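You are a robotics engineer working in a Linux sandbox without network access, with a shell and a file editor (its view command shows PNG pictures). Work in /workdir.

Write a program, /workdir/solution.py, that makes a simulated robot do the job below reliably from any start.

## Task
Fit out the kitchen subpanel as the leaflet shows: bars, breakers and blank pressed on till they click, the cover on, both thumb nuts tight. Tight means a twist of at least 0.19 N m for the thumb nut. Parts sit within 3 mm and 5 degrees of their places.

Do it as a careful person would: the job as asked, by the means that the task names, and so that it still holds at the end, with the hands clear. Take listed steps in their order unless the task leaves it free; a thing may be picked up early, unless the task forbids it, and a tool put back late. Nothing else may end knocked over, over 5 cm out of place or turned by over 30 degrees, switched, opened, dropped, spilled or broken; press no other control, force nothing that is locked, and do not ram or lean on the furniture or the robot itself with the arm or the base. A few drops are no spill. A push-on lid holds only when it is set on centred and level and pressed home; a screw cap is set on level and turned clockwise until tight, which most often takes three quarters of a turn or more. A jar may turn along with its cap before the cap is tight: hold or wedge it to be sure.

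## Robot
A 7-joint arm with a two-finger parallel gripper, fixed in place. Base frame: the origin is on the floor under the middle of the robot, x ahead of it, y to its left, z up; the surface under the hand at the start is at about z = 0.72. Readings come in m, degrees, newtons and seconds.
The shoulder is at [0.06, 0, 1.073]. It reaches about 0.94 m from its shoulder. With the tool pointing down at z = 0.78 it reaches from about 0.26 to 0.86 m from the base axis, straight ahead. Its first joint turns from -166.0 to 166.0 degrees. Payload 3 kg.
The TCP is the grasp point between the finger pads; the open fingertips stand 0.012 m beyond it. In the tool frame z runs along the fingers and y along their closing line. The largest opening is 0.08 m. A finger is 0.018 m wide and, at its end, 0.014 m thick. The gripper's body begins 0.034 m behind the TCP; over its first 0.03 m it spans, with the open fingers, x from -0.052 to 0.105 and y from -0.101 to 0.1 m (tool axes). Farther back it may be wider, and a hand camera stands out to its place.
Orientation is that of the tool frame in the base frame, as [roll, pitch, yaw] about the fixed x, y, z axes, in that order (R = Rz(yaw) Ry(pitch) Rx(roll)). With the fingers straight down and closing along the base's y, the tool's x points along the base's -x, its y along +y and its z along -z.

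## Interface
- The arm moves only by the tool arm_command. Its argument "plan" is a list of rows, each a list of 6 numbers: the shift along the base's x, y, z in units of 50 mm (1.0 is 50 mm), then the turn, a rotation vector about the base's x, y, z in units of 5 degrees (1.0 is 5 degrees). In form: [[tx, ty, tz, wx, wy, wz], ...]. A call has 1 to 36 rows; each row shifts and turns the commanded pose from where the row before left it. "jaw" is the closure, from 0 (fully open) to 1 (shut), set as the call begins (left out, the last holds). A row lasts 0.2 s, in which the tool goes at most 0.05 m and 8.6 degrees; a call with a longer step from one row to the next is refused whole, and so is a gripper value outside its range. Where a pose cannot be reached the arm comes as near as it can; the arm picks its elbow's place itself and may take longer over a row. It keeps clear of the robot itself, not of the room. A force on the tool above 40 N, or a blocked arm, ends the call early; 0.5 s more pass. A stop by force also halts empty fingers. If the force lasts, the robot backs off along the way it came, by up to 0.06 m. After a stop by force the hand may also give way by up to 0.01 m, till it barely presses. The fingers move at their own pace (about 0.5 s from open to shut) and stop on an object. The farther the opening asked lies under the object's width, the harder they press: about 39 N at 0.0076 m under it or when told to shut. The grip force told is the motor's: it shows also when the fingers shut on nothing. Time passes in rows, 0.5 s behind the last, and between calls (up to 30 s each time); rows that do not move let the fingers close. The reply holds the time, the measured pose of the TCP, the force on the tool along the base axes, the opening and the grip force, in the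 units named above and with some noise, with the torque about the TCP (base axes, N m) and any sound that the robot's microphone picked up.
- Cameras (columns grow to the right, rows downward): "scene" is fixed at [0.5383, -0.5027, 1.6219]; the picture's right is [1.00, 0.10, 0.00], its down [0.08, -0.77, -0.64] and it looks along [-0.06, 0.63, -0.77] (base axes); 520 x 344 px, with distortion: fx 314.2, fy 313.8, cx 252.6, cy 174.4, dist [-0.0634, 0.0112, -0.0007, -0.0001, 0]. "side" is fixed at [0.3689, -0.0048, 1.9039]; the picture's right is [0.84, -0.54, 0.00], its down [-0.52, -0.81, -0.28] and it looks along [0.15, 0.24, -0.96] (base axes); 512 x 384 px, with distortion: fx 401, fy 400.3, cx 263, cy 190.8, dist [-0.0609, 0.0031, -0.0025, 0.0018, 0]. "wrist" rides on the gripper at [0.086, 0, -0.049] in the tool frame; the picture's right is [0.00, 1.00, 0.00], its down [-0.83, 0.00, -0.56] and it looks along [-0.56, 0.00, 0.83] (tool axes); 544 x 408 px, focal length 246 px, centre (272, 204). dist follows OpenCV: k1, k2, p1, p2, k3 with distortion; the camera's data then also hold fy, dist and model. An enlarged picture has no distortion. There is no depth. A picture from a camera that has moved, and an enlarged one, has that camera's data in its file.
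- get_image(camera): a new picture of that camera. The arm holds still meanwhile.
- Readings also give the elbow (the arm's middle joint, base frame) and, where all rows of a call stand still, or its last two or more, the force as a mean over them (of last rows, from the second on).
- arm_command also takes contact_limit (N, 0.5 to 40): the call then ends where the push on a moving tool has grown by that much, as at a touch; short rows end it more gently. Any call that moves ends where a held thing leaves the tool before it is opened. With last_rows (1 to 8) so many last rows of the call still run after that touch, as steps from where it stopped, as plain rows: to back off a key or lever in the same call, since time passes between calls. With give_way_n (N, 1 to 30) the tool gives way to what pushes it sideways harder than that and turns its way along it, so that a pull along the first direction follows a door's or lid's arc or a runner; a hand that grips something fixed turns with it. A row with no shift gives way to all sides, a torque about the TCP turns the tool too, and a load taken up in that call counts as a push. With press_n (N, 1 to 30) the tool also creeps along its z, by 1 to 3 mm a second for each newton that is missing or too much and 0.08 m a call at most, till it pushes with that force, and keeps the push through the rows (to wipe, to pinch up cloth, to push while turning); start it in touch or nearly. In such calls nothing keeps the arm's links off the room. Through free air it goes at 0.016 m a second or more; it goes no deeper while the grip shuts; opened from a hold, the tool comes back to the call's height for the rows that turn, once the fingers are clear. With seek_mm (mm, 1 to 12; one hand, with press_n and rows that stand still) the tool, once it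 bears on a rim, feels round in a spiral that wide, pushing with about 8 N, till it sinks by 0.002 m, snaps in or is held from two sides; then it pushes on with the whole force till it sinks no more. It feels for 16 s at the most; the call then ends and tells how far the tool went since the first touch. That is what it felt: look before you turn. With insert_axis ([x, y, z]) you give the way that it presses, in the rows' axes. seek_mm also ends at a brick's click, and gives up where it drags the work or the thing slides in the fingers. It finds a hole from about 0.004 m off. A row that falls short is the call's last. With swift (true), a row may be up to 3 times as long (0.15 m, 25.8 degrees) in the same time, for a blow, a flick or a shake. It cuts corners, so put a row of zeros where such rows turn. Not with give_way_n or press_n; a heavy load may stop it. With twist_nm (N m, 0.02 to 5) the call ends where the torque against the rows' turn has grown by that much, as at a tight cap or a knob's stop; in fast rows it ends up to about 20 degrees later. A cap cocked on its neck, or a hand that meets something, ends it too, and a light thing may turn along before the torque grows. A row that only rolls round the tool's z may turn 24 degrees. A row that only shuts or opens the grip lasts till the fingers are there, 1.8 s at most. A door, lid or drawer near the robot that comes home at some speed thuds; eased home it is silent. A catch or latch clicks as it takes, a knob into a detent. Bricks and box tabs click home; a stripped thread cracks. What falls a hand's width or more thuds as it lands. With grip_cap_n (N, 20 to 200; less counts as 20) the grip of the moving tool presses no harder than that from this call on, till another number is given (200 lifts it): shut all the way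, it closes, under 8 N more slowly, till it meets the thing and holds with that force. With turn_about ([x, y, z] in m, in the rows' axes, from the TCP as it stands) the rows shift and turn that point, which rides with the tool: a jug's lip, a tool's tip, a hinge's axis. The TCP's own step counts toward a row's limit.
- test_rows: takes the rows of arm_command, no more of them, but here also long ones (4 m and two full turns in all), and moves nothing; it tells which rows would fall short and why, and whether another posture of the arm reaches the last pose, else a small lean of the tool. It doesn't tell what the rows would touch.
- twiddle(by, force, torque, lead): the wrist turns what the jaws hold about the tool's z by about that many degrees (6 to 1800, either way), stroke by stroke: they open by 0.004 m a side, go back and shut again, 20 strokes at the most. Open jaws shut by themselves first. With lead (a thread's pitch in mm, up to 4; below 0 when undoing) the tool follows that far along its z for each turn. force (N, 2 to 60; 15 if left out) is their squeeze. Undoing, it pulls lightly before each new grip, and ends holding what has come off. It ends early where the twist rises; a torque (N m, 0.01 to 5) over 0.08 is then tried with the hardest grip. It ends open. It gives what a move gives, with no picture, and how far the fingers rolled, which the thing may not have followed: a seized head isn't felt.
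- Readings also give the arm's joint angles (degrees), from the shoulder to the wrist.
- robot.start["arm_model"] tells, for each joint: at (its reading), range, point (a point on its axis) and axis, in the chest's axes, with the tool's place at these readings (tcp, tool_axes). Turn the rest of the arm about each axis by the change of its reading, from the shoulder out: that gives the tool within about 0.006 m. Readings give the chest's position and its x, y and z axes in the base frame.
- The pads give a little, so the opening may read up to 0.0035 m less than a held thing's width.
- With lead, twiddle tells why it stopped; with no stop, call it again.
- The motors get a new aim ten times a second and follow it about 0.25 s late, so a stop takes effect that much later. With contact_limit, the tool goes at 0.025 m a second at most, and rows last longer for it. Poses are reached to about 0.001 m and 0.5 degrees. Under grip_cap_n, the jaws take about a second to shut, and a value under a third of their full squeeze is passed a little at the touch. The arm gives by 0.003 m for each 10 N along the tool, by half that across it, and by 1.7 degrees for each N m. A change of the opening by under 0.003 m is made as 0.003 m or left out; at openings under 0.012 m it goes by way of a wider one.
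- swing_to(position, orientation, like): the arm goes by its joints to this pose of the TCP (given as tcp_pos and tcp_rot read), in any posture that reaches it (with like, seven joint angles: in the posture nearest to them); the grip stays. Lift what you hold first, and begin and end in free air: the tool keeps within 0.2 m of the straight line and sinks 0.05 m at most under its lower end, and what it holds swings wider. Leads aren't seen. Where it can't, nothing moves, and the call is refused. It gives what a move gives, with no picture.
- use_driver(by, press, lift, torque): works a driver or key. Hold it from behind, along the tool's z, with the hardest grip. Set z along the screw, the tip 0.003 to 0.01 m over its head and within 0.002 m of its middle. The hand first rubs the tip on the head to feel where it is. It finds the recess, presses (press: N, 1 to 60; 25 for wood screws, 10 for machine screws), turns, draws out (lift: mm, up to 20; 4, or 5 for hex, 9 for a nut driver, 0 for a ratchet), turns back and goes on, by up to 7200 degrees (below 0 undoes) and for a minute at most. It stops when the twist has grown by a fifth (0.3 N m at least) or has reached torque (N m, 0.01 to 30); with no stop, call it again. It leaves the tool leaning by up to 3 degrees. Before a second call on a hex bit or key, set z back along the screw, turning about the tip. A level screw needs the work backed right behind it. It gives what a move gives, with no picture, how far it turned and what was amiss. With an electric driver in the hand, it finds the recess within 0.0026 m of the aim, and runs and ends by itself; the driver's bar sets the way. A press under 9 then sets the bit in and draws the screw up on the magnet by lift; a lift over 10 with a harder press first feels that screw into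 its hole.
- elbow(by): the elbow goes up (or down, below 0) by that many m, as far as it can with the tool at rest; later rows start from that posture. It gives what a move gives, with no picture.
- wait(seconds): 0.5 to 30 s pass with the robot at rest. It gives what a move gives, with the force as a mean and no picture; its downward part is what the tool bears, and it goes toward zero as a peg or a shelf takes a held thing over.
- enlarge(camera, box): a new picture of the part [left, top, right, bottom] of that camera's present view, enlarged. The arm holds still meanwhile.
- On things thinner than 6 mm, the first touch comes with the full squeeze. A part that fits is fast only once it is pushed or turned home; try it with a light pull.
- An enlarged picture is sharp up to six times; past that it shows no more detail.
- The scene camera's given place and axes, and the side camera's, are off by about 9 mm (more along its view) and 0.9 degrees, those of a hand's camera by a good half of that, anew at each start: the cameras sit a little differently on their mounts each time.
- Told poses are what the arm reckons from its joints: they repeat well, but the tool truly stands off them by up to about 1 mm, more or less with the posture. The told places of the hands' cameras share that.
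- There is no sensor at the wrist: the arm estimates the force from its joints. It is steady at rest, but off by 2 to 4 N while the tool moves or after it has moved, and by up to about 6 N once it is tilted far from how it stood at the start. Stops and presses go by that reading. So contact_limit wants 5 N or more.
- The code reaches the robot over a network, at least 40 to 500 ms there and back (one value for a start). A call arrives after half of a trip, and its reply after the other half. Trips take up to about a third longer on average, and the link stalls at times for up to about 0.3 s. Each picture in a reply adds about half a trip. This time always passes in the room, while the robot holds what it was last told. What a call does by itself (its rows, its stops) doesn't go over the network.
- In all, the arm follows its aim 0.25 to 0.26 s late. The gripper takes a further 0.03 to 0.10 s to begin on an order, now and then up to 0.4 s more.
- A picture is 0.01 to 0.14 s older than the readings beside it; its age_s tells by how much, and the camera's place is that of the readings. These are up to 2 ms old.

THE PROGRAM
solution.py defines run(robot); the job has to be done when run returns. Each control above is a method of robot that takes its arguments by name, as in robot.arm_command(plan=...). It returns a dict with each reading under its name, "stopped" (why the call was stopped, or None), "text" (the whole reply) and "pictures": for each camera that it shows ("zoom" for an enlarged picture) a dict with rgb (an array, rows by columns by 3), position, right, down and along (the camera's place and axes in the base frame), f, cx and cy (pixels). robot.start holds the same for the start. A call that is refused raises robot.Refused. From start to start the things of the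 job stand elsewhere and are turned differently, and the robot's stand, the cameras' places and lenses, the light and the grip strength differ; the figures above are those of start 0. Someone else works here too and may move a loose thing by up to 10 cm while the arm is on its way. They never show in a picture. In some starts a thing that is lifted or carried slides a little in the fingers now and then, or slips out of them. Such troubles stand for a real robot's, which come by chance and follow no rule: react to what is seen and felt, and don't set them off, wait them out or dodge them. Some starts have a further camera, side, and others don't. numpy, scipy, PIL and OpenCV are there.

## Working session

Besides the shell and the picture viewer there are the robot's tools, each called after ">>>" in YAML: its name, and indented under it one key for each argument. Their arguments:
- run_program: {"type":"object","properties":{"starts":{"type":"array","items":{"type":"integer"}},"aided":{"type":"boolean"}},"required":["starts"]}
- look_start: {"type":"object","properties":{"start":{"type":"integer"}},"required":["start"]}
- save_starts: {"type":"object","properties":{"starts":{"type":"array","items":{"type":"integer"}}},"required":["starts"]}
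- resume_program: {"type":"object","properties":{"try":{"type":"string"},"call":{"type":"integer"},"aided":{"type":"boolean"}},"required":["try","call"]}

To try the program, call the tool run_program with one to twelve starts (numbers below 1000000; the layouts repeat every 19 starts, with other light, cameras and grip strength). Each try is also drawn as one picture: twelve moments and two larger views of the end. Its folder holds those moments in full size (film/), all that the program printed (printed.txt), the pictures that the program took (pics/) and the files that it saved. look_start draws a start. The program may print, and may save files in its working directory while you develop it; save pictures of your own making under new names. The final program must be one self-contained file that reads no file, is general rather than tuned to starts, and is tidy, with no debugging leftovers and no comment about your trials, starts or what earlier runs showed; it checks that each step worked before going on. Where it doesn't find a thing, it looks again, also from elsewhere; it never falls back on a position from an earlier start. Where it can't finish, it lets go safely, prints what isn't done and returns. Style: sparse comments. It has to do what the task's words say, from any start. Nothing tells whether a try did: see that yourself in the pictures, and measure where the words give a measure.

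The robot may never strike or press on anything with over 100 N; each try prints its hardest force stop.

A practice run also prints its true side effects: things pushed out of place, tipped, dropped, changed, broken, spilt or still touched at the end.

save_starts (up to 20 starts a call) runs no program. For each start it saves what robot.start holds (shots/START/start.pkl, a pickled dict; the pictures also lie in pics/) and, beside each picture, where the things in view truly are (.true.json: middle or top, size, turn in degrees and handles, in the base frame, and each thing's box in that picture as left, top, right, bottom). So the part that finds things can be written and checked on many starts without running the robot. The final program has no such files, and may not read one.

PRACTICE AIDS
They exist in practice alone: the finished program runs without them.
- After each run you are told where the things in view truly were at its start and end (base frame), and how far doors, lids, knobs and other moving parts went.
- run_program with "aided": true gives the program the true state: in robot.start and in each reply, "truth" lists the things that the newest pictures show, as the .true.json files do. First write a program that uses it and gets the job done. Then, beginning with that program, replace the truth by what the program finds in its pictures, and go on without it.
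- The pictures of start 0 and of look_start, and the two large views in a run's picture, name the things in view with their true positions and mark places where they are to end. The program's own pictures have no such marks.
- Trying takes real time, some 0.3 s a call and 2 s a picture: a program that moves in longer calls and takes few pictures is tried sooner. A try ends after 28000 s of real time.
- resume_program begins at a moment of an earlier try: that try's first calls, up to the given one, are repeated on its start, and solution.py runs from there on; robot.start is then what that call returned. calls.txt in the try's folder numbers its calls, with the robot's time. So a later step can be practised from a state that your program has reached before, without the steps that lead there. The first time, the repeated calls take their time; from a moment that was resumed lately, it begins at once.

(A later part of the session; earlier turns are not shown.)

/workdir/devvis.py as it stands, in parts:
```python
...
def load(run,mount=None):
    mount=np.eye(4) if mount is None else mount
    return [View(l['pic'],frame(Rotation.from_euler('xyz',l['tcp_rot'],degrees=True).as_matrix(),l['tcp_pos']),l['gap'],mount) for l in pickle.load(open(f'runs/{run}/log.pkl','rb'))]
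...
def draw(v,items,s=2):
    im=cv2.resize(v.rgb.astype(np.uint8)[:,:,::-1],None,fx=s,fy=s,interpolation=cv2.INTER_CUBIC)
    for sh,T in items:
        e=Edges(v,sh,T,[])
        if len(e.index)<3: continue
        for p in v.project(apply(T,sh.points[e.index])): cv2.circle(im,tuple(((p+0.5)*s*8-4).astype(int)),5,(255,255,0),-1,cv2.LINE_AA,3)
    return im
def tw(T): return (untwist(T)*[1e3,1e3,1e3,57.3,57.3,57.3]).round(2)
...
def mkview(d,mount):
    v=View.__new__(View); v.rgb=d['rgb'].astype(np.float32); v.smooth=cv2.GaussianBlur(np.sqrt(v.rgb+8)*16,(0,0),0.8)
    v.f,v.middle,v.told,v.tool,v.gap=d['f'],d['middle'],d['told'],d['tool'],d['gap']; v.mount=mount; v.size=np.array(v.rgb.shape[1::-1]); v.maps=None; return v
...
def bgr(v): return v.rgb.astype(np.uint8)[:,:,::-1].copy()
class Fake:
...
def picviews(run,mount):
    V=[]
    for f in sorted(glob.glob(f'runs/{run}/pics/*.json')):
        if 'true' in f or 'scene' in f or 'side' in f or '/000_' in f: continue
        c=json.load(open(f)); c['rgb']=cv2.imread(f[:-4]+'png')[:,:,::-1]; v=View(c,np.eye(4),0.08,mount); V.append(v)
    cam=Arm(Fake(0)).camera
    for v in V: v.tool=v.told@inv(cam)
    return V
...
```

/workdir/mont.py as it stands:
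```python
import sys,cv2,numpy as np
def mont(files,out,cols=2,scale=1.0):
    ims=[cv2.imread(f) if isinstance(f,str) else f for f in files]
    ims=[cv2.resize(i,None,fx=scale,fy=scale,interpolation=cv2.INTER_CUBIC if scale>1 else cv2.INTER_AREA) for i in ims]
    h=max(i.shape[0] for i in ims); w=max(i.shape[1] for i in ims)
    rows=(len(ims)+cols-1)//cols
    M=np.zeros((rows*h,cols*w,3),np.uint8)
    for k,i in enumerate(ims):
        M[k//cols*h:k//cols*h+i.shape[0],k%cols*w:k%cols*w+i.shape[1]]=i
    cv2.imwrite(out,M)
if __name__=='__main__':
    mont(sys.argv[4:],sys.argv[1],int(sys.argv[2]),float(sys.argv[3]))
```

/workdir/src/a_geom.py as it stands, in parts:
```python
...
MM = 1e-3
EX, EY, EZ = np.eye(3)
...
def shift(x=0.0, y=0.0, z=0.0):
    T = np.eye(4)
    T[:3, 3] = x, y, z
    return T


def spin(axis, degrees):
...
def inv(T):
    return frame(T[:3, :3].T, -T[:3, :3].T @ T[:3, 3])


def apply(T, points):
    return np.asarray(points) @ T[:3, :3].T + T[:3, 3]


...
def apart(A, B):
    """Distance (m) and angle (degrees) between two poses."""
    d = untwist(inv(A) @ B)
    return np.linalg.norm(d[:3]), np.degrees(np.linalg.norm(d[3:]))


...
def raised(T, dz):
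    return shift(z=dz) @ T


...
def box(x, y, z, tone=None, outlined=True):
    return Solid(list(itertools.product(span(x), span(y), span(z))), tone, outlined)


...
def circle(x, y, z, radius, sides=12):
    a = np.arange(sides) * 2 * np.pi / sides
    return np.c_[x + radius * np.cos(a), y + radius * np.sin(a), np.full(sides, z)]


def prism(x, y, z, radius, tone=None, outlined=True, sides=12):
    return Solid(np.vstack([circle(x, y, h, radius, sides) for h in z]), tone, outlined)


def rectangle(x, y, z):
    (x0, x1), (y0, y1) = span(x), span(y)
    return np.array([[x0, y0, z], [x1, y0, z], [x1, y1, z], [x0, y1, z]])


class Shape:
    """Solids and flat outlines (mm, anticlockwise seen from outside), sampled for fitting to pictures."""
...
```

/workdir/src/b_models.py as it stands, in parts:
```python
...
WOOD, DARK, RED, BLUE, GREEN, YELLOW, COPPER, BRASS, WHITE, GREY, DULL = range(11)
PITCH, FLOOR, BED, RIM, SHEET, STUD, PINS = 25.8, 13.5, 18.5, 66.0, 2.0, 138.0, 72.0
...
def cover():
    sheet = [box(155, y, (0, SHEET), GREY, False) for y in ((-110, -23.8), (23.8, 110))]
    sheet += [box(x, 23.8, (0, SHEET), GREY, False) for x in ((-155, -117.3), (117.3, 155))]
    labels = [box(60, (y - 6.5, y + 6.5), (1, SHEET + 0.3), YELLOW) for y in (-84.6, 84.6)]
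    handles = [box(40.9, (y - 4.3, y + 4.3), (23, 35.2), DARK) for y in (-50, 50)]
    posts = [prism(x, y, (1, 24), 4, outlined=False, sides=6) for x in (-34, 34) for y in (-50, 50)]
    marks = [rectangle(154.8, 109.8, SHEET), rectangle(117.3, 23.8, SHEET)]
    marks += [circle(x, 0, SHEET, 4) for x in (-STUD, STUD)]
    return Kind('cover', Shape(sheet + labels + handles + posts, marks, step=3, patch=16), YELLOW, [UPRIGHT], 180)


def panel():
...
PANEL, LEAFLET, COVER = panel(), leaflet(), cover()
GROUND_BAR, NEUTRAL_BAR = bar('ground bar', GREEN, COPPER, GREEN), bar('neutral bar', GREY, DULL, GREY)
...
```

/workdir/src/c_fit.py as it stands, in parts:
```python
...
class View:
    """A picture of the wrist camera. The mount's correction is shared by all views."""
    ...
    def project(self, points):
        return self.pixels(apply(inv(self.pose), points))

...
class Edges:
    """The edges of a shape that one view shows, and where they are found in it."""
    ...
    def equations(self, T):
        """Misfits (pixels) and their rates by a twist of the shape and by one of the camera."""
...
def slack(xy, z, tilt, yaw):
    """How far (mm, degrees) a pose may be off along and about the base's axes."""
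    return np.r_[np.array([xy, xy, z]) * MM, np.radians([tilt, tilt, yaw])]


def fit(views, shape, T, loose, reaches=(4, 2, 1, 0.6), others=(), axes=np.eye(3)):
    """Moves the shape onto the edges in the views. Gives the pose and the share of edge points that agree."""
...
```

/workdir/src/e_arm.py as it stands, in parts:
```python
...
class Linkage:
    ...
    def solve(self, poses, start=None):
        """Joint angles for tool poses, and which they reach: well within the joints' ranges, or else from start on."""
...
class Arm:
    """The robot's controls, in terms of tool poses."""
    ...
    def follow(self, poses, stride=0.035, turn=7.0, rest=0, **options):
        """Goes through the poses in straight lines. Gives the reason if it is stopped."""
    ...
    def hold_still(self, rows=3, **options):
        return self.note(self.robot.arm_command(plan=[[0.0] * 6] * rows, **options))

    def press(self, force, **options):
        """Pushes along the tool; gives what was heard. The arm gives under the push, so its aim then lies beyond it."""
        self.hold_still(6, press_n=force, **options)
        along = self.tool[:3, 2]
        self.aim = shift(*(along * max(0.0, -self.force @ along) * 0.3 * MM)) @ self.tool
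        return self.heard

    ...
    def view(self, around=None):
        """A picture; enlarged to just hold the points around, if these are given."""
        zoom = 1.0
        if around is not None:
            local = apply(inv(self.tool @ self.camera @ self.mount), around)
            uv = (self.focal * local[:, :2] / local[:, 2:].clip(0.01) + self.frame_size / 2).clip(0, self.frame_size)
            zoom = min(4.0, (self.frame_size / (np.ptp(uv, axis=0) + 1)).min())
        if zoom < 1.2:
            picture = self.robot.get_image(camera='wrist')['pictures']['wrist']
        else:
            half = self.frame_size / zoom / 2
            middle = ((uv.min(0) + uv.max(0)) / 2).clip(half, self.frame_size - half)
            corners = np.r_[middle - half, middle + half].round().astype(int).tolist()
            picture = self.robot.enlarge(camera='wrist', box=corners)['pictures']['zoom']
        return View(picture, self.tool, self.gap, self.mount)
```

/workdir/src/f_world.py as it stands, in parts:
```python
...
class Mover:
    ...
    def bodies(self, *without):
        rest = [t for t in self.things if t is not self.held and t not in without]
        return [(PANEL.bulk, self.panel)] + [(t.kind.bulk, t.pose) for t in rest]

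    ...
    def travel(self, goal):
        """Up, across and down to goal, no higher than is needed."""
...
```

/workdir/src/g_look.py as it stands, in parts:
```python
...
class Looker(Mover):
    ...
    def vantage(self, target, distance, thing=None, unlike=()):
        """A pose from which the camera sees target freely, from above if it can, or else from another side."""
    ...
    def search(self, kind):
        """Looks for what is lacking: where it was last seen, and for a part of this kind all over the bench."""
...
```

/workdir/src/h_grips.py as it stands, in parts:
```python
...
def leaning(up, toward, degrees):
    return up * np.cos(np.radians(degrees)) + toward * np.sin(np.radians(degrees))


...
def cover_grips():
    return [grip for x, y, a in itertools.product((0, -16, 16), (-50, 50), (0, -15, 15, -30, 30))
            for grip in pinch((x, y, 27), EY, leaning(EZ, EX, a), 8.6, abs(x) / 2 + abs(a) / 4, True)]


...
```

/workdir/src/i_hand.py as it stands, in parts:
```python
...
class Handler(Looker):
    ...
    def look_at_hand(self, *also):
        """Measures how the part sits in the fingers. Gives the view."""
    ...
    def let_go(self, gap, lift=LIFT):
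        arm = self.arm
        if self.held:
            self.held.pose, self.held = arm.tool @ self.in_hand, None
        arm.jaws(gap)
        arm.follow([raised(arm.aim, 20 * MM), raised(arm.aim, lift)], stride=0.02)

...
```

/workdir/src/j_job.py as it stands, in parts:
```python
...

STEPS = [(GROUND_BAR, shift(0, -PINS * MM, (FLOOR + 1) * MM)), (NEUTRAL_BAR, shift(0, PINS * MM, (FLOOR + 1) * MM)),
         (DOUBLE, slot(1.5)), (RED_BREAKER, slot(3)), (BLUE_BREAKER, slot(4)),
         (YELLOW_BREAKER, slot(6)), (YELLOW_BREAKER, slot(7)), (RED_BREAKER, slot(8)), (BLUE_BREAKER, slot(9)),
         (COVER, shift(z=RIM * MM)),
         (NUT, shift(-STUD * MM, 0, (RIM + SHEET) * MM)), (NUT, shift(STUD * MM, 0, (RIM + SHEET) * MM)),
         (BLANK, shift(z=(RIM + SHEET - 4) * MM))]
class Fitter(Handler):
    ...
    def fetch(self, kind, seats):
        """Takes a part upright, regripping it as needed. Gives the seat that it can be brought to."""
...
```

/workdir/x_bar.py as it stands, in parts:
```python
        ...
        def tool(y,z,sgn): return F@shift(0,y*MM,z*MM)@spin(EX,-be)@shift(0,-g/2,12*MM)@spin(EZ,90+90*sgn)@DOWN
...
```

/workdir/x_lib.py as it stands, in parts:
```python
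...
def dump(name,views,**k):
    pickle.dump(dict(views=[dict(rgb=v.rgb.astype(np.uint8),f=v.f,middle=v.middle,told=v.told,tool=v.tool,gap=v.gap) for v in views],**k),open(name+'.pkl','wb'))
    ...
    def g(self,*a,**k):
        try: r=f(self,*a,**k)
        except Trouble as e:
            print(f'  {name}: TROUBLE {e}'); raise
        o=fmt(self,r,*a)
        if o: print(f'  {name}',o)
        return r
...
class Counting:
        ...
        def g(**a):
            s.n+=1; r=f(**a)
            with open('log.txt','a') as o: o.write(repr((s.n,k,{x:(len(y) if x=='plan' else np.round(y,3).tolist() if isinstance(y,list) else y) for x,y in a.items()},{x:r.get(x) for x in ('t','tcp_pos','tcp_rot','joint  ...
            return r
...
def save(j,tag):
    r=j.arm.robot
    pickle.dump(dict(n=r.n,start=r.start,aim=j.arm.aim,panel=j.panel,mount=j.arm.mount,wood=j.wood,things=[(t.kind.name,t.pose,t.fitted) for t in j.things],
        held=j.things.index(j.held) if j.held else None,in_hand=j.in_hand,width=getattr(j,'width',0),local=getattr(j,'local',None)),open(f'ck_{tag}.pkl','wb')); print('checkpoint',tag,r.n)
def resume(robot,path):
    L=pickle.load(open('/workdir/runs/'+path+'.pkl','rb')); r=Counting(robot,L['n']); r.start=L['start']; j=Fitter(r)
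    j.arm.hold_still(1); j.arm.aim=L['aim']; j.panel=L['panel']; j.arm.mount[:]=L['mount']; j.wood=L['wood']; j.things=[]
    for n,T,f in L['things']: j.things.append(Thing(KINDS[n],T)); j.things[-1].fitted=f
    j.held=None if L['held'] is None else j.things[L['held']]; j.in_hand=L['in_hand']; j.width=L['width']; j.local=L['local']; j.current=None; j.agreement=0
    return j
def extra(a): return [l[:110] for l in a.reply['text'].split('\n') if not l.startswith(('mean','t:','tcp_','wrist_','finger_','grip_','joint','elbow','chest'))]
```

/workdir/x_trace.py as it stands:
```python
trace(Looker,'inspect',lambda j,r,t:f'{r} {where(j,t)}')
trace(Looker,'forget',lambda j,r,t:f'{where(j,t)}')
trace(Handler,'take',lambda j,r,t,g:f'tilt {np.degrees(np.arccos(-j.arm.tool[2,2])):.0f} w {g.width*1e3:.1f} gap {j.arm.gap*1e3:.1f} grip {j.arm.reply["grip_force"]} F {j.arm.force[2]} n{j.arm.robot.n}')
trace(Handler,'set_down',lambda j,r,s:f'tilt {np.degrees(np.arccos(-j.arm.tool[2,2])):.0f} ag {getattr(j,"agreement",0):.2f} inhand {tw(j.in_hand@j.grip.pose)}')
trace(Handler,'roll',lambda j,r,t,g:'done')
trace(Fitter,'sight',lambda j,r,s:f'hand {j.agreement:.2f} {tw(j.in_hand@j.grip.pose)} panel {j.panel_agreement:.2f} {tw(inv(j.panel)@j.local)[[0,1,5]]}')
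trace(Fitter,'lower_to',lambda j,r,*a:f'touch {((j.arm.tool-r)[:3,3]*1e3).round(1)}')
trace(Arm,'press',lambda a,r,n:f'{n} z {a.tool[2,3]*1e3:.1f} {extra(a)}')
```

View /workdir/v/a.png

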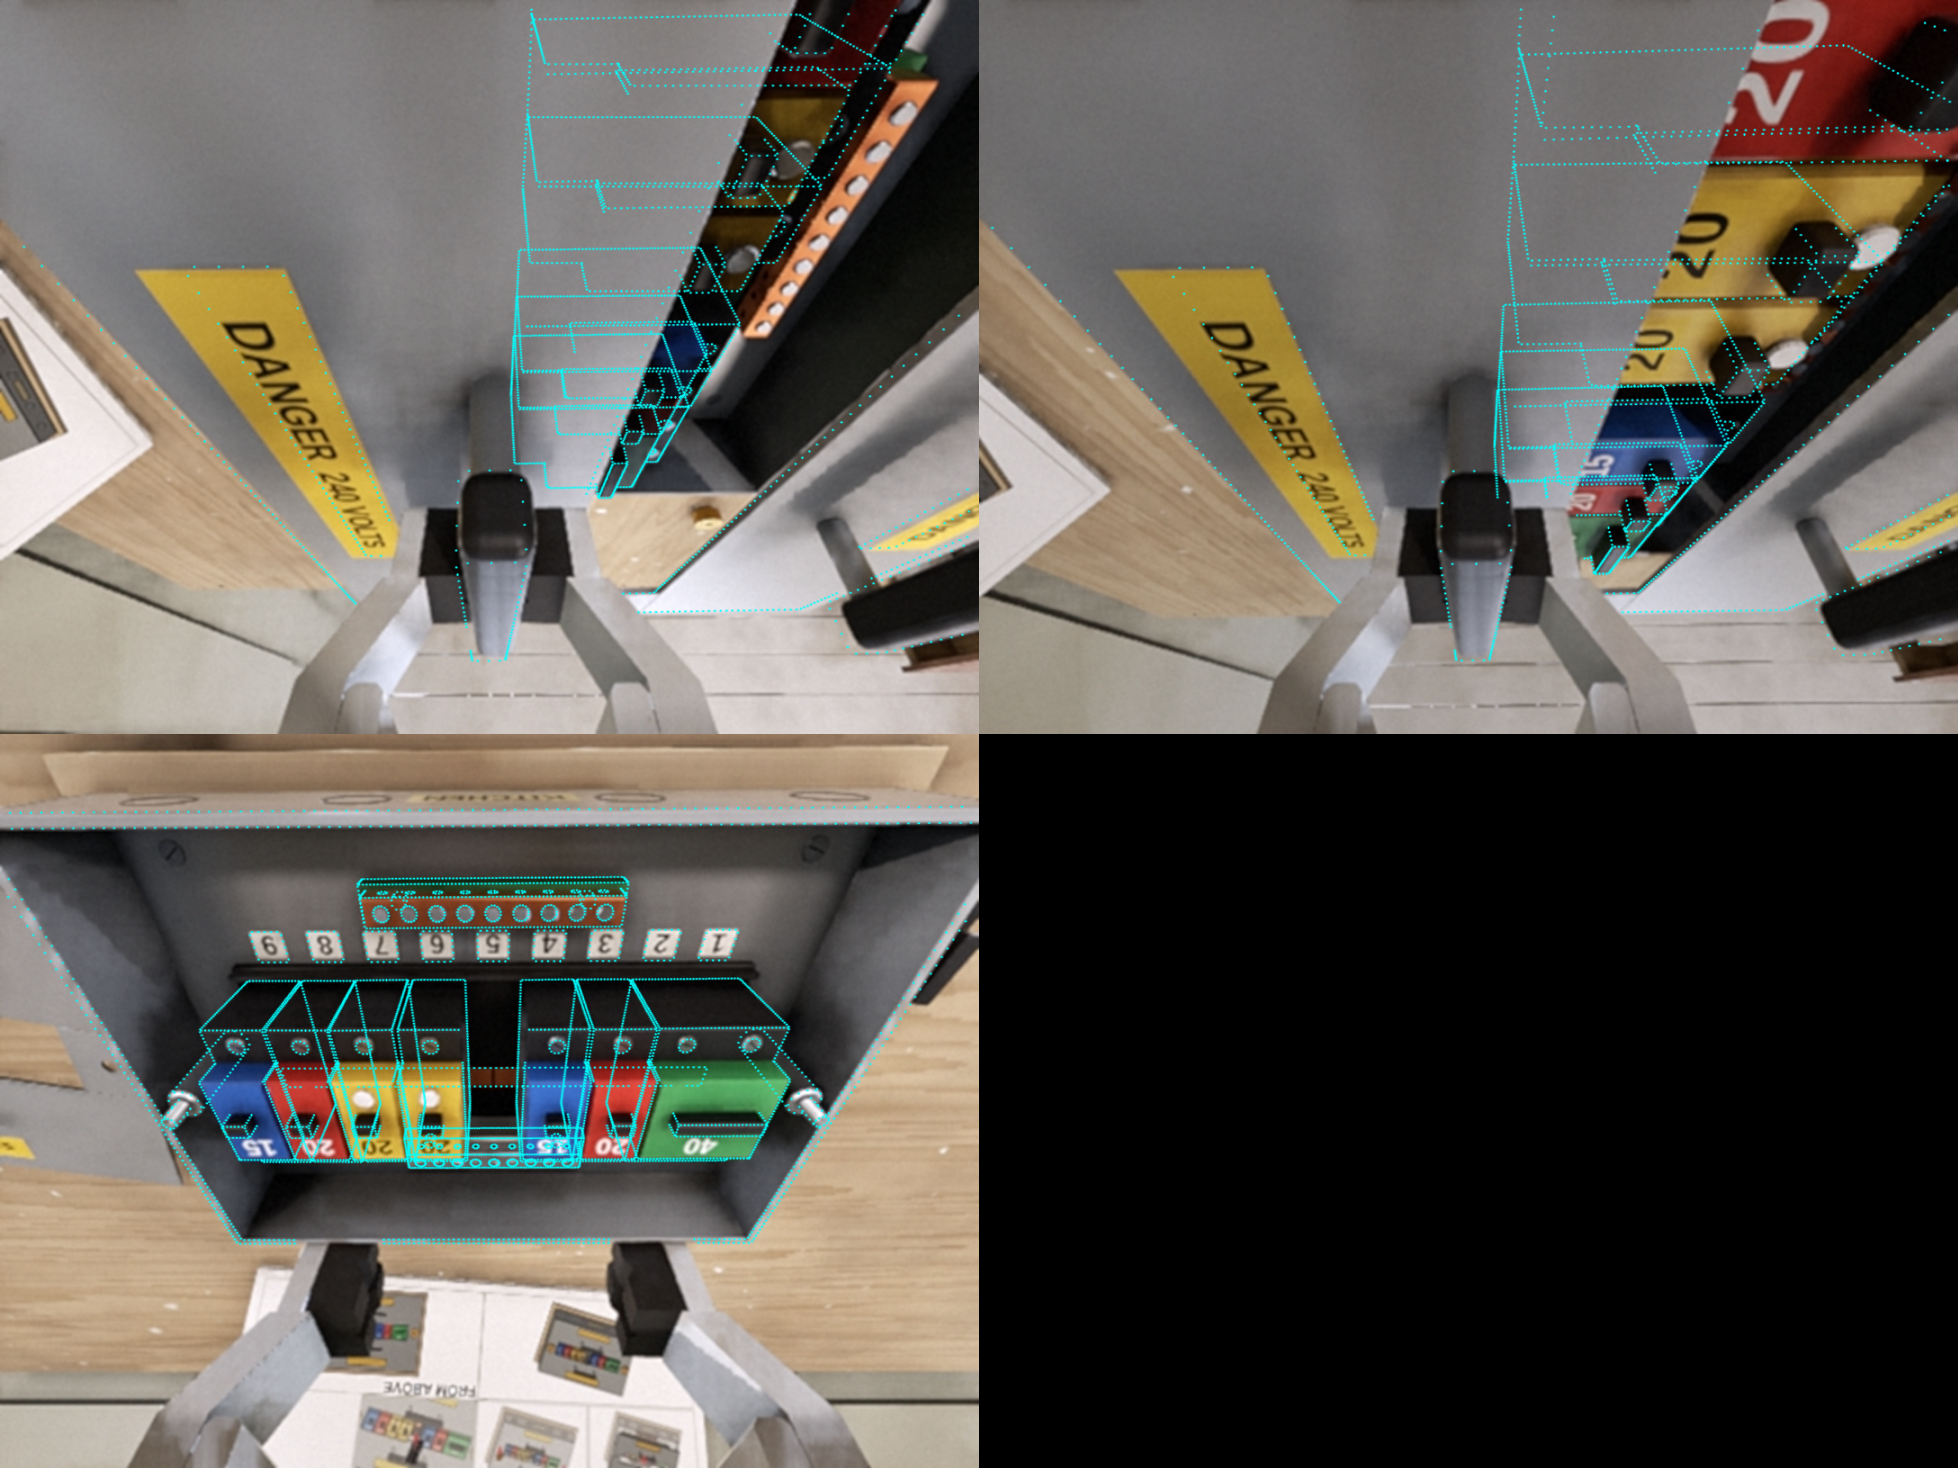

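```bash
cd /workdir; cat > t_cov.py <<'E'
exec(open('/workdir/devvis.py').read())
d=pickle.load(open('runs/020_start0/cover.pkl','rb')); W=[mkview(x,d['mount']) for x in d['views']]
V=picviews('020_start0',d['mount']); print(len(V))
L=pickle.load(open('runs/019_start0/ck_9.pkl','rb')); T0=[T for n,T,f in L['things'] if n=='cover'][0]
def ortho(v,T,z,s=3):
    xs=np.arange(-170,170,1/s); ys=np.arange(125,-125,-1/s); g=np.stack(np.meshgrid(xs,ys),-1)
    p=apply(T,np.dstack([g,np.full(g.shape[:2],z)]).reshape(-1,3)*MM); uv=v.project(p).reshape(g.shape).astype(np.float32)
    im=cv2.remap(bgr(v),uv,None,cv2.INTER_CUBIC)
    for r in (rectangle(154.8,109.8,0),rectangle(117.3,23.8,0),rectangle(60,(78.1,91.1),0),rectangle(60,(-91.1,-78.1),0),circle(138,0,0,4),circle(-138,0,0,4)):
        cv2.polylines(im,[((r[:,:2]*[1,-1]+[170,125])*s*8).astype(int)],True,(255,255,0),1,cv2.LINE_AA,3)
    return im
ims=[]
for v in V[3:5]:
    T,a=fit(V[3:5],COVER.shape,T0,slack(10,1,.3,10),(6,4,2,1,.6)); print(a,tw(inv(T0)@T)); ims.append(ortho(v,T,2))
for v in (W[0],W[3]):
    ims.append(ortho(v,v.tool@d['in_hand'],2))
mont(ims,'v/a.png',2,0.9)
E
python3 t_cov.py
```

```text
11
0.8179401993355482 [ 0.48 -0.34 -1.01  0.07  0.14  0.18]
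0.8179401993355482 [ 0.48 -0.34 -1.01  0.07  0.14  0.18]
```

View /workdir/v/a.png

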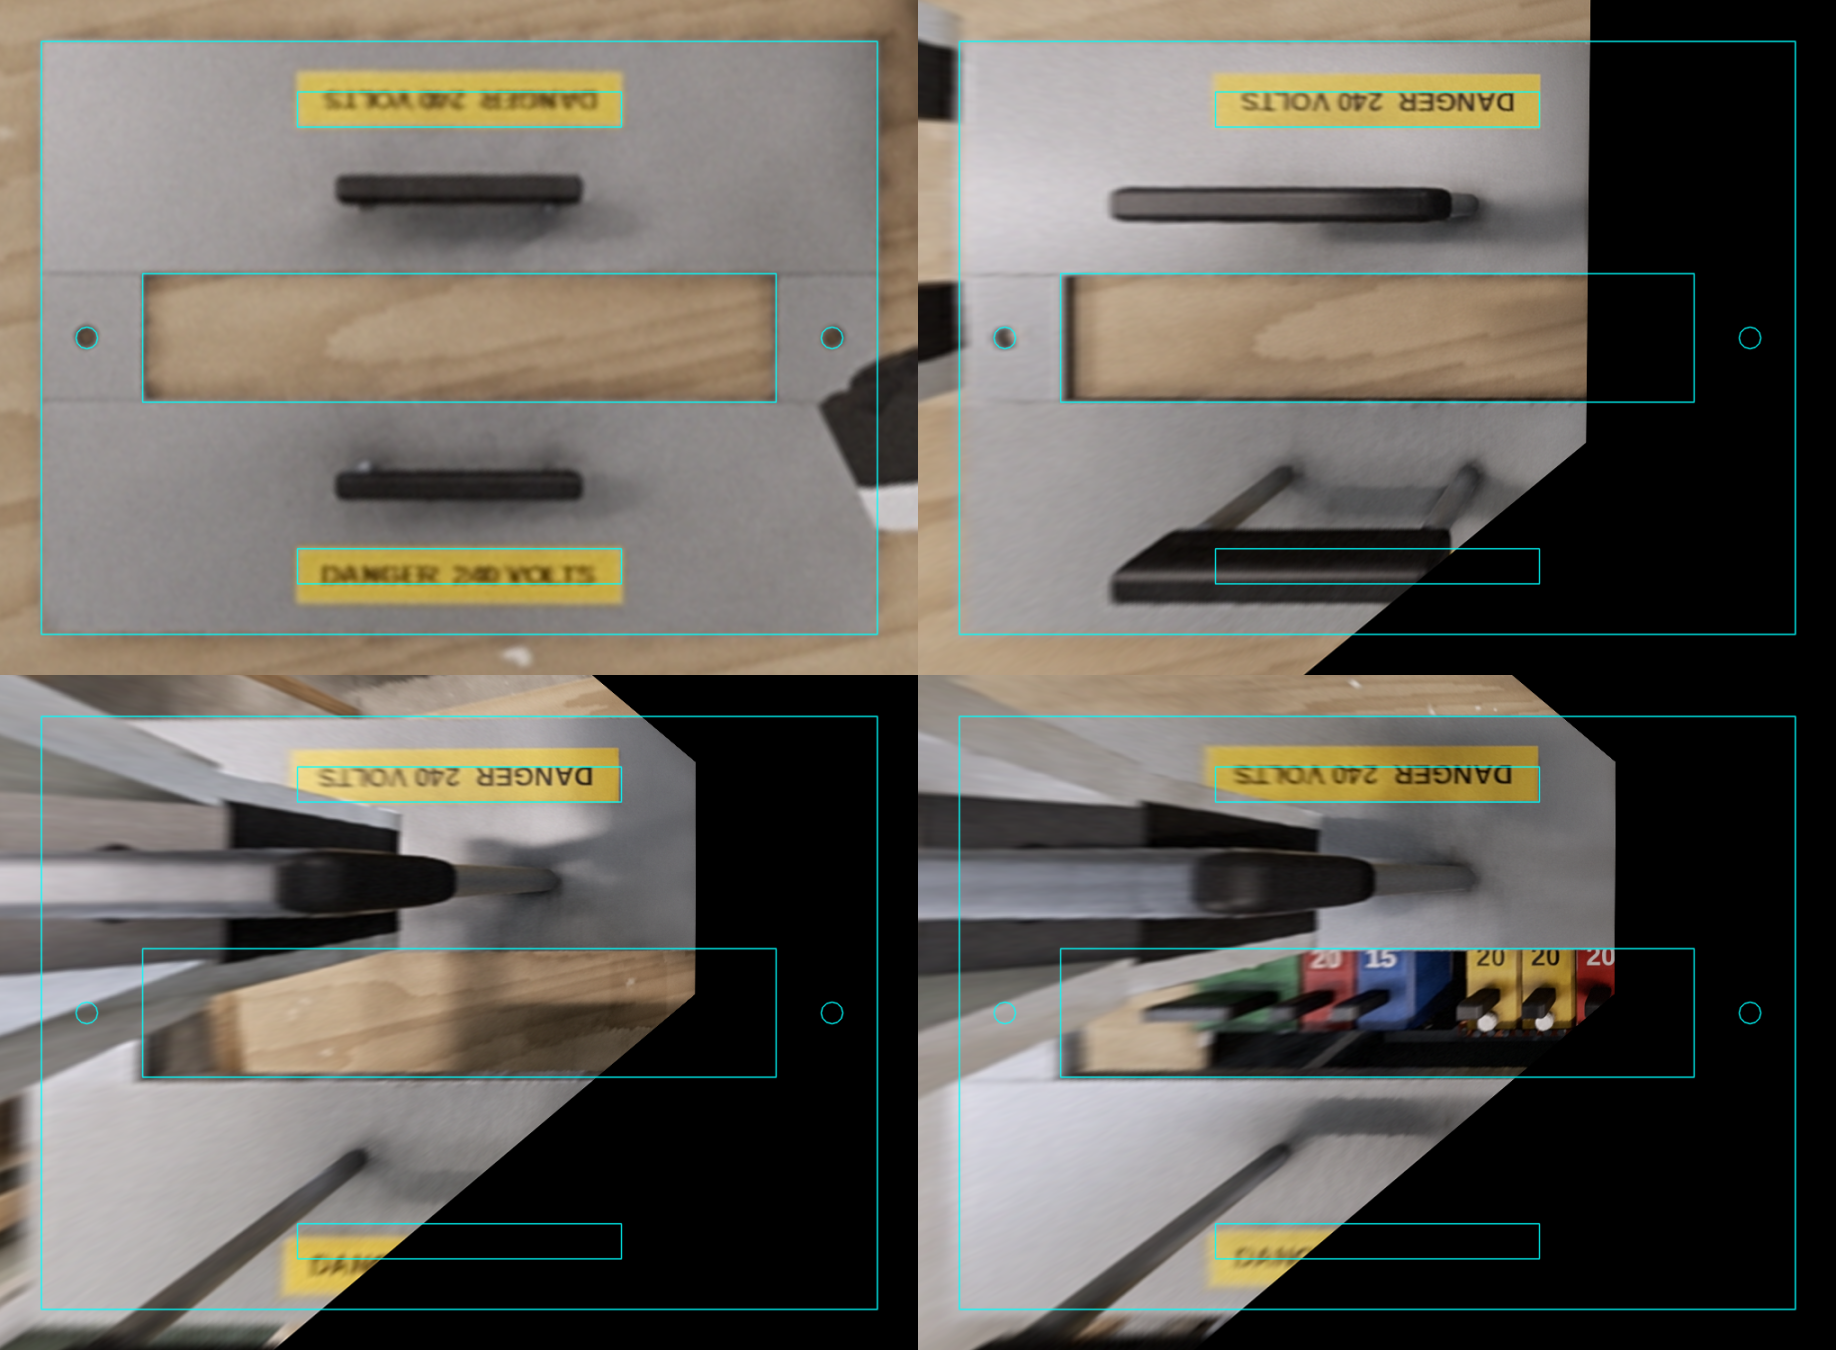

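```bash
cd /workdir; cat > t_cov2.py <<'E'
exec(open('/workdir/devvis.py').read())
d=pickle.load(open('runs/020_start0/cover.pkl','rb')); W=[mkview(x,d['mount']) for x in d['views']]
V=picviews('020_start0',d['mount'])[3:5]; V[1].gap=0.0216
L=pickle.load(open('runs/019_start0/ck_9.pkl','rb')); T0=[T for n,T,f in L['things'] if n=='cover'][0]
def mk(p):
    sheet = [box(155, y, (0, SHEET), GREY, False) for y in ((-110, -23.8), (23.8, 110))]
    sheet += [box(x, 23.8, (0, SHEET), GREY, False) for x in ((-155, -117.3), (117.3, 155))]
    labels = [box(p['lx'], sorted((s*p['l0'], s*p['l1'])), (1, SHEET + p['lz']), YELLOW) for s in (-1,1)]
    handles = [box(p['hx'], (y - p['hw'], y + p['hw']), (p['h0'], p['h1']), DARK) for y in (-p['hy'], p['hy'])]
    posts = [prism(x, y, (1, 24), 4, outlined=False, sides=6) for x in (-34, 34) for y in (-50, 50)]
    marks = [rectangle(p['sx'], p['sy'], SHEET), rectangle(p['wx'], p['wy'], SHEET)]
    marks += [circle(x, 0, SHEET, 4) for x in (-STUD, STUD)]
    return Shape(sheet + labels + handles + posts, marks, step=3, patch=60)
p=dict(lx=60,l0=78,l1=98,lz=.3,hx=40.9,hw=4.6,h0=23,h1=35.2,hy=50,sx=154.9,sy=109.9,wx=117.3,wy=23.8)
G=inv(cover_grips()[0].pose)
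sets=[(V,T0,slack(10,.3,.1,10))]+[([v],v.tool@d['in_hand'],slack(5,5,3,3)) for v in W]
for it in range(5):
    S=mk(p); poses=[]; rows=[]; rhs=[]; ags=[]
    for vs,T,sl in sets:
        T,a=fit(vs,S,T,sl,(3,2,1,.6)); poses.append(T); ags.append(round(a,2))
    sets=[(vs,T,sl) for (vs,_,sl),T in zip(sets,poses)]
    keys=list(p); D=[]
    for k in keys:
        q=dict(p); q[k]+=0.01; S2=mk(q)
        D.append((S2.points-S.points)/0.01/MM if S2.points.shape==S.points.shape and abs(S2.points-S.points).max()<1e-4 else np.zeros_like(S.points))
    D=np.array(D); n=len(keys)+6*len(sets); H=np.eye(n)*1e-9; g=np.zeros(n); H[:len(keys),:len(keys)]+=np.eye(len(keys))*20/MM**2
    for i,(vs,T,sl) in enumerate(sets):
        H[len(keys)+6*i:len(keys)+6*i+6,len(keys)+6*i:len(keys)+6*i+6]+=np.diag(sl**-2.)*20
        for v in vs:
            e=Edges(v,S,T,[]); e.search(T,1.0*MM); m,w,J,_=e.equations(T); A=np.zeros((len(m),n))
            A[:,:len(keys)]=np.einsum('knj,nj->nk',D[:,e.index],J[:,:3]); A[:,len(keys)+6*i:len(keys)+6*i+6]=J
            H+=A.T@(A*w[:,None]); g+=A.T@(w*m)
    x=np.linalg.solve(H,g)
    for k,dx in zip(keys,x): p[k]+=dx/MM
    print(ags,{k:round(v,2) for k,v in p.items()})
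grip=[g for g in cover_grips() if apart(g.pose,inv(d['in_hand']))[1]<3 and apart(g.pose,inv(d['in_hand']))[0]<.004][0]
for v,T in zip(W,poses[1:]): print(tw(inv(v.tool@inv(grip.pose))@T))
mont([draw(W[0],[(S,poses[1])]),draw(W[3],[(S,poses[4])])],'v/a.png',2,0.9)
E
python3 t_cov2.py
```

```text
[np.float64(0.76), np.float64(0.79), np.float64(0.77), np.float64(0.77), np.float64(0.81)] {'lx': np.float64(59.97), 'l0': np.float64(77.9), 'l1': np.float64(97.98), 'lz': np.float64(0.26), 'hx': np.float64(40.88), 'hw': np.float64(4.57), 'h0': np.float64(23.0), 'h1': np.float64(35.12), 'hy': np.float64(49.94), 'sx': np.float64(154.74), 'sy': np.float64(109.66), 'wx': np.float64(117.35), 'wy': np.float64(23.67)}
[np.float64(0.8), np.float64(0.82), np.float64(0.82), np.float64(0.8), np.float64(0.84)] {'lx': np.float64(59.97), 'l0': np.float64(77.9), 'l1': np.float64(97.99), 'lz': np.float64(0.24), 'hx': np.float64(40.8), 'hw': np.float64(4.51), 'h0': np.float64(22.99), 'h1': np.float64(35.05), 'hy': np.float64(49.84), 'sx': np.float64(154.73), 'sy': np.float64(109.59), 'wx': np.float64(117.4), 'wy': np.float64(23.54)}
[np.float64(0.83), np.float64(0.82), np.float64(0.83), np.float64(0.8), np.float64(0.84)] {'lx': np.float64(59.96), 'l0': np.float64(77.92), 'l1': np.float64(98.01), 'lz': np.float64(0.22), 'hx': np.float64(40.74), 'hw': np.float64(4.45), 'h0': np.float64(22.99), 'h1': np.float64(35.02), 'hy': np.float64(49.75), 'sx': np.float64(154.76), 'sy': np.float64(109.57), 'wx': np.float64(117.45), 'wy': np.float64(23.46)}
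[np.float64(0.83), np.float64(0.82), np.float64(0.82), np.float64(0.81), np.float64(0.84)] {'lx': np.float64(59.96), 'l0': np.float64(77.93), 'l1': np.float64(98.04), 'lz': np.float64(0.2), 'hx': np.float64(40.72), 'hw': np.float64(4.42), 'h0': np.float64(22.97), 'h1': np.float64(35.0), 'hy': np.float64(49.7), 'sx': np.float64(154.79), 'sy': np.float64(109.56), 'wx': np.float64(117.49), 'wy': np.float64(23.42)}
[np.float64(0.83), np.float64(0.82), np.float64(0.82), np.float64(0.82), np.float64(0.84)] {'lx': np.float64(59.97), 'l0': np.float64(77.93), 'l1': np.float64(98.05), 'lz': np.float64(0.18), 'hx': np.float64(40.71), 'hw': np.float64(4.41), 'h0': np.float64(22.96), 'h1': np.float64(35.0), 'hy': np.float64(49.68), 'sx': np.float64(154.8), 'sy': np.float64(109.56), 'wx': np.float64(117.53), 'wy': np.float64(23.4)}
[-0.68  0.36  0.48  0.21  0.39 -0.04]
[ 0.13  0.49  0.46  0.68  0.38 -0.2 ]
[ 0.57 -0.57  0.65  0.36  0.31  0.32]
[ 0.03  0.68  0.32  0.66  0.44 -0.14]
```

View /workdir/v/a.png

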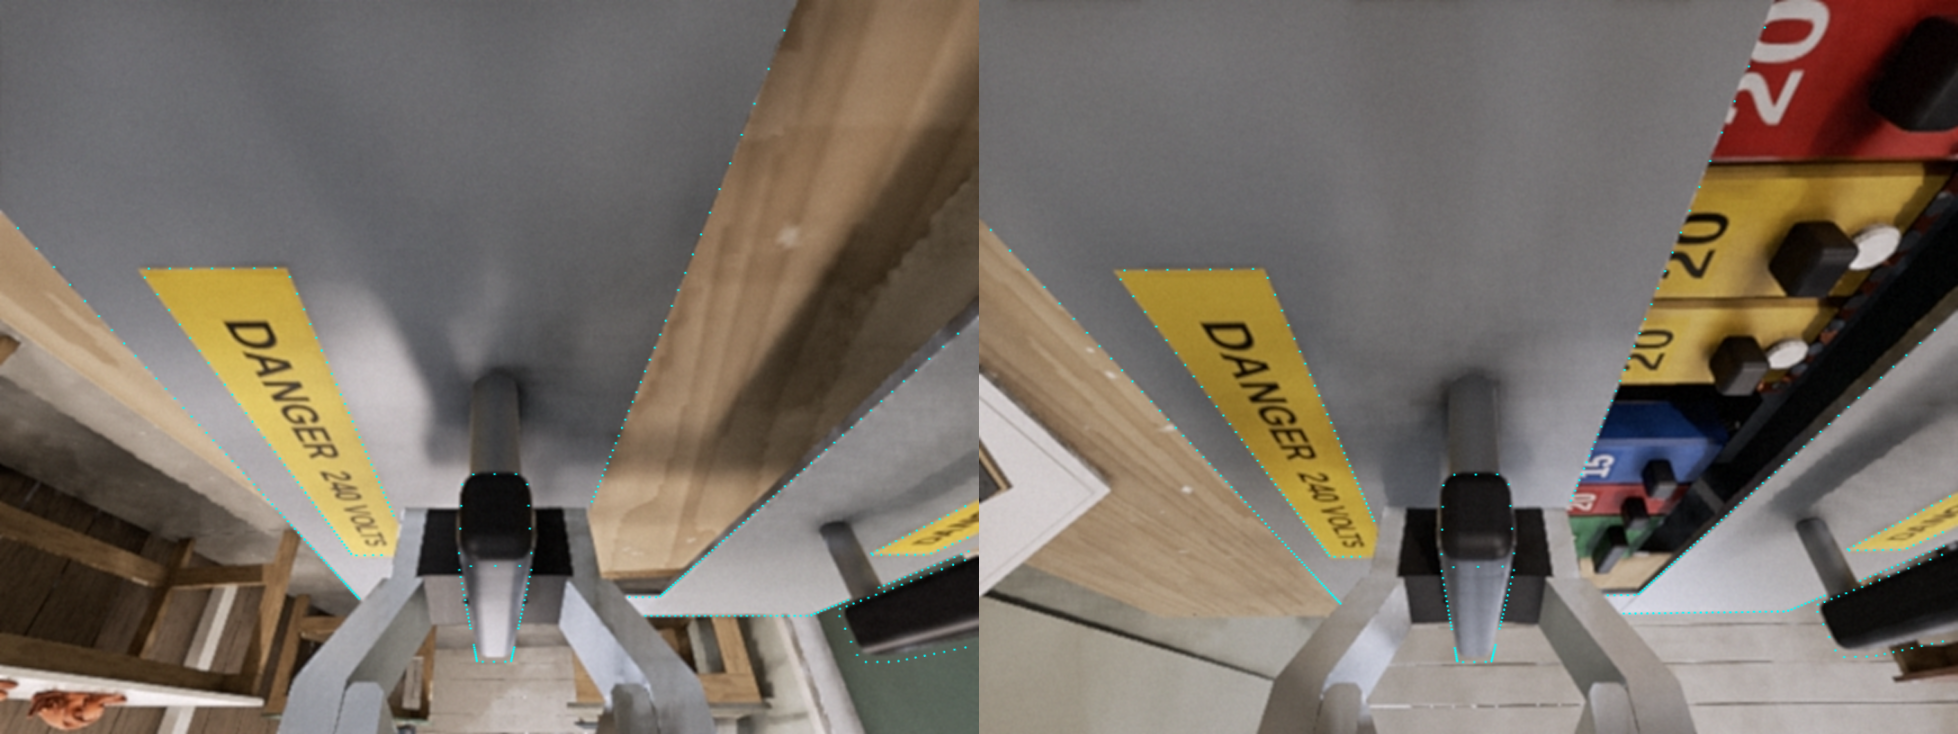

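```bash
cd /workdir; cat > t_x.py <<'E'
exec(open('/workdir/devvis.py').read())
d=pickle.load(open('runs/020_start0/cover.pkl','rb')); W=[mkview(x,d['mount']) for x in d['views']]
cam=Arm(Fake(0)).camera
for v in W: print(tw(inv(v.tool)@v.told@inv(cam)))
E
python3 t_x.py; tail -12 runs/020_start0/log.txt | cut -c1-420
```

```text
[ 0.25  0.06 -0.33  0.1  -0.11 -0.12]
[ 0.88 -0.2  -0.75 -0.08 -0.14  0.03]
[ 0.86  0.7  -0.65 -0.52 -0.08 -0.37]
[ 0.83 -0.34 -0.61 -0.11 -0.21 -0.03]
(562, 'arm_command', {'plan': 4}, {'t': 886.1, 'tcp_pos': [0.7546, -0.0265, 0.8], 'tcp_rot': [-179.2, 14.8, 123.0], 'joint angles': [4.4, 44.2, -5.8, 97.3, -16.8, 32.4, 71.3], 'wrist_force': [-0.4, 0.5, -6.8], 'finger_gap': 0.0099, 'stopped': None}, [])
(563, 'get_image', {'camera': 'wrist'}, {'t': None, 'tcp_pos': None, 'tcp_rot': None, 'joint angles': None, 'wrist_force': None, 'finger_gap': None, 'stopped': None}, [])
(564, 'arm_command', {'plan': 3}, {'t': 887.8, 'tcp_pos': [0.7547, -0.0271, 0.8796], 'tcp_rot': [-179.9, 14.9, 122.8], 'joint angles': [4.2, 35.3, -5.2, 99.5, -15.5, 38.3, 68.9], 'wrist_force': [-1.2, -0.1, -5.8], 'finger_gap': 0.0099, 'stopped': None}, [])
(565, 'swing_to', {'position': [0.688, 0.145, 0.876], 'orientation': [-179.959, 0.338, -141.656], 'like': [14.005, 30.473, -1.101, 105.975, 0.97, 43.233, -26.004]}, {'t': 890.9, 'tcp_pos': [0.6882, 0.1448, 0.8753], 'tcp_rot': [-179.8, 0.5, -142.1], 'joint angles': [12.7, 30.4, 0.3, 106.2, -0.2, 42.9, -24.8], 'wrist_force': [1.0, 0.0, -5.6], 'finger_gap': 0.0099, 'stopped': None}, [])
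(566, 'swing_to', {'position': [0.58, 0.296, 0.88], 'orientation': [179.96, 15.009, -44.928], 'like': [23.811, 25.647, 2.999, 112.449, 17.439, 48.165, -120.907]}, {'t': 893.9, 'tcp_pos': [0.5799, 0.2957, 0.8798], 'tcp_rot': [-179.9, 15.1, -45.1], 'joint angles': [23.7, 25.6, 3.0, 112.6, 17.6, 47.9, -120.9], 'wrist_force': [0.8, -1.5, -4.4], 'finger_gap': 0.0099, 'stopped': None}, [])
(567, 'arm_command', {'plan': 1}, {'t': 894.8, 'tcp_pos': [0.5799, 0.2964, 0.8724], 'tcp_rot': [-179.9, 15.1, -45.2], 'joint angles': [23.7, 26.4, 3.2, 112.6, 17.7, 47.1, -121.0], 'wrist_force': [0.5, -1.4, -4.0], 'finger_gap': 0.0099, 'stopped': None}, [])
(568, 'get_image', {'camera': 'wrist'}, {'t': None, 'tcp_pos': None, 'tcp_rot': None, 'joint angles': None, 'wrist_force': None, 'finger_gap': None, 'stopped': None}, [])
(569, 'get_image', {'camera': 'wrist'}, {'t': None, 'tcp_pos': None, 'tcp_rot': None, 'joint angles': None, 'wrist_force': None, 'finger_gap': None, 'stopped': None}, [])
(570, 'get_image', {'camera': 'wrist'}, {'t': None, 'tcp_pos': None, 'tcp_rot': None, 'joint angles': None, 'wrist_force': None, 'finger_gap': None, 'stopped': None}, [])
(571, 'arm_command', {'plan': 2, 'contact_limit': 6}, {'t': 897.6, 'tcp_pos': [0.5792, 0.2966, 0.8376], 'tcp_rot': [179.5, 14.9, -45.4], 'joint angles': [23.5, 30.4, 3.7, 112.1, 17.7, 44.1, -121.4], 'wrist_force': [0.2, -1.6, -4.3], 'finger_gap': 0.0099, 'stopped': None}, [])
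(572, 'get_image', {'camera': 'wrist'}, {'t': None, 'tcp_pos': None, 'tcp_rot': None, 'joint angles': None, 'wrist_force': None, 'finger_gap': None, 'stopped': None}, [])
(573, 'get_image', {'camera': 'wrist'}, {'t': None, 'tcp_pos': None, 'tcp_rot': None, 'joint angles': None, 'wrist_force': None, 'finger_gap': None, 'stopped': None}, [])
```

```bash
cd /workdir; python3 - <<'E'
import re
def sub(f,a,b):
    s=open(f).read(); assert s.count(a)==1,(f,a,s.count(a)); open(f,'w').write(s.replace(a,b))
sub('src/b_models.py',"labels = [box(60, (y - 6.5, y + 6.5), (1, SHEET + 0.3), YELLOW) for y in (-84.6, 84.6)]","labels = [box(60, (y - 10, y + 10), (1, SHEET + 0.2), YELLOW) for y in (-88, 88)]")
sub('src/b_models.py',"handles = [box(40.9, (y - 4.3, y + 4.3), (23, 35.2), DARK)","handles = [box(40.8, (y - 4.5, y + 4.5), (23, 35), DARK)")
sub('src/b_models.py',"marks = [rectangle(154.8, 109.8, SHEET), rectangle(117.3, 23.8, SHEET)]","marks = [rectangle(154.8, 109.7, SHEET), rectangle(117.4, 23.6, SHEET)]")
sub('src/h_grips.py',"leaning(EZ, EX, a), 8.6,","leaning(EZ, EX, a), 10,")
sub('src/e_arm.py',"""        return View(picture, self.tool, self.gap, self.mount)
""","""        view = View(picture, self.tool, self.gap, self.mount)
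        view.tool = self.tool = view.told @ inv(self.camera)
        return view
""")
sub('src/j_job.py',"(FLOOR + 1) * MM)), (NEUTRAL_BAR, shift(0, PINS * MM, (FLOOR + 1) * MM))","(FLOOR + 0.5) * MM)), (NEUTRAL_BAR, shift(0, PINS * MM, (FLOOR + 0.5) * MM))")
E
cat > x_cov2.py <<'E'
def run(robot):
    j=resume(robot,'020_start0/ck_cov'); a=j.arm; V=[]
    j.grip=min(cover_grips(),key=lambda g:sum(apart(g.pose,inv(j.in_hand))*np.array([1000,1])))
    seat=min([STEPS[9][1]@spin(EZ,y) for y in (0,180)],key=lambda s:apart(j.panel@s,a.tool@j.in_hand)[1])
    for off in ((2.5,0,0),(0,2.5,0),(0,0,1.0),(0,0,0)):
        a.hold_still(4); v=j.look_at_hand(); T=a.tool@j.in_hand; print('sag',tw(inv(a.aim)@a.tool),'cover',tw(inv(j.panel@seat)@T),j.agreement)
        goal=j.panel@seat@shift(off[0]*MM,off[1]*MM)@spin(EZ,off[2])@inv(T)@a.aim
        a.follow([raised(goal,.02)],rest=3); j.look_at_hand(); print(' before',tw(inv(j.panel@seat)@a.tool@j.in_hand))
        s=a.follow([raised(goal,-4*MM)],stride=.0015,contact_limit=6); V.append(j.look_at_hand()); print(' after',tw(inv(j.panel@seat)@a.tool@j.in_hand),s,a.force)
        if (inv(j.panel@seat)@a.tool@j.in_hand)[2,3]>3*MM:
            a.press(10,seek_mm=4,insert_axis=[0,0,-1]); print(extra(a)); V.append(j.look_at_hand()); print(' seek',tw(inv(j.panel@seat)@a.tool@j.in_hand),a.force)
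        if any(off): a.follow([raised(a.tool,.003),raised(a.tool,.028)],stride=.005)
    j.held.fitted=True; t=j.held; j.let_go(.022,.06); t.pose=j.panel@seat
    j.travel(j.vantage(t.centre,.3,t)); v=j.view(); V.append(v); T,ag=fit([v],COVER.shape,t.pose,slack(5,8,3,3),(6,4,2,1,.6),j.bodies(t)[1:]); print('seated',tw(inv(t.pose)@T),ag)
    save(j,'10')
    kind,seat=STEPS[10]
    seat=j.fetch(kind,[j.panel@seat@spin(EZ,y) for y in range(0,360,15)]); print('grip',tw(j.grip.pose)); save(j,'nut')
    dump('cover',V,panel=j.panel,mount=a.mount,in_hand=j.in_hand)
E
./build.sh x_lib.py x_trace.py x_cov2.py
```

```text
1667 solution.py
```

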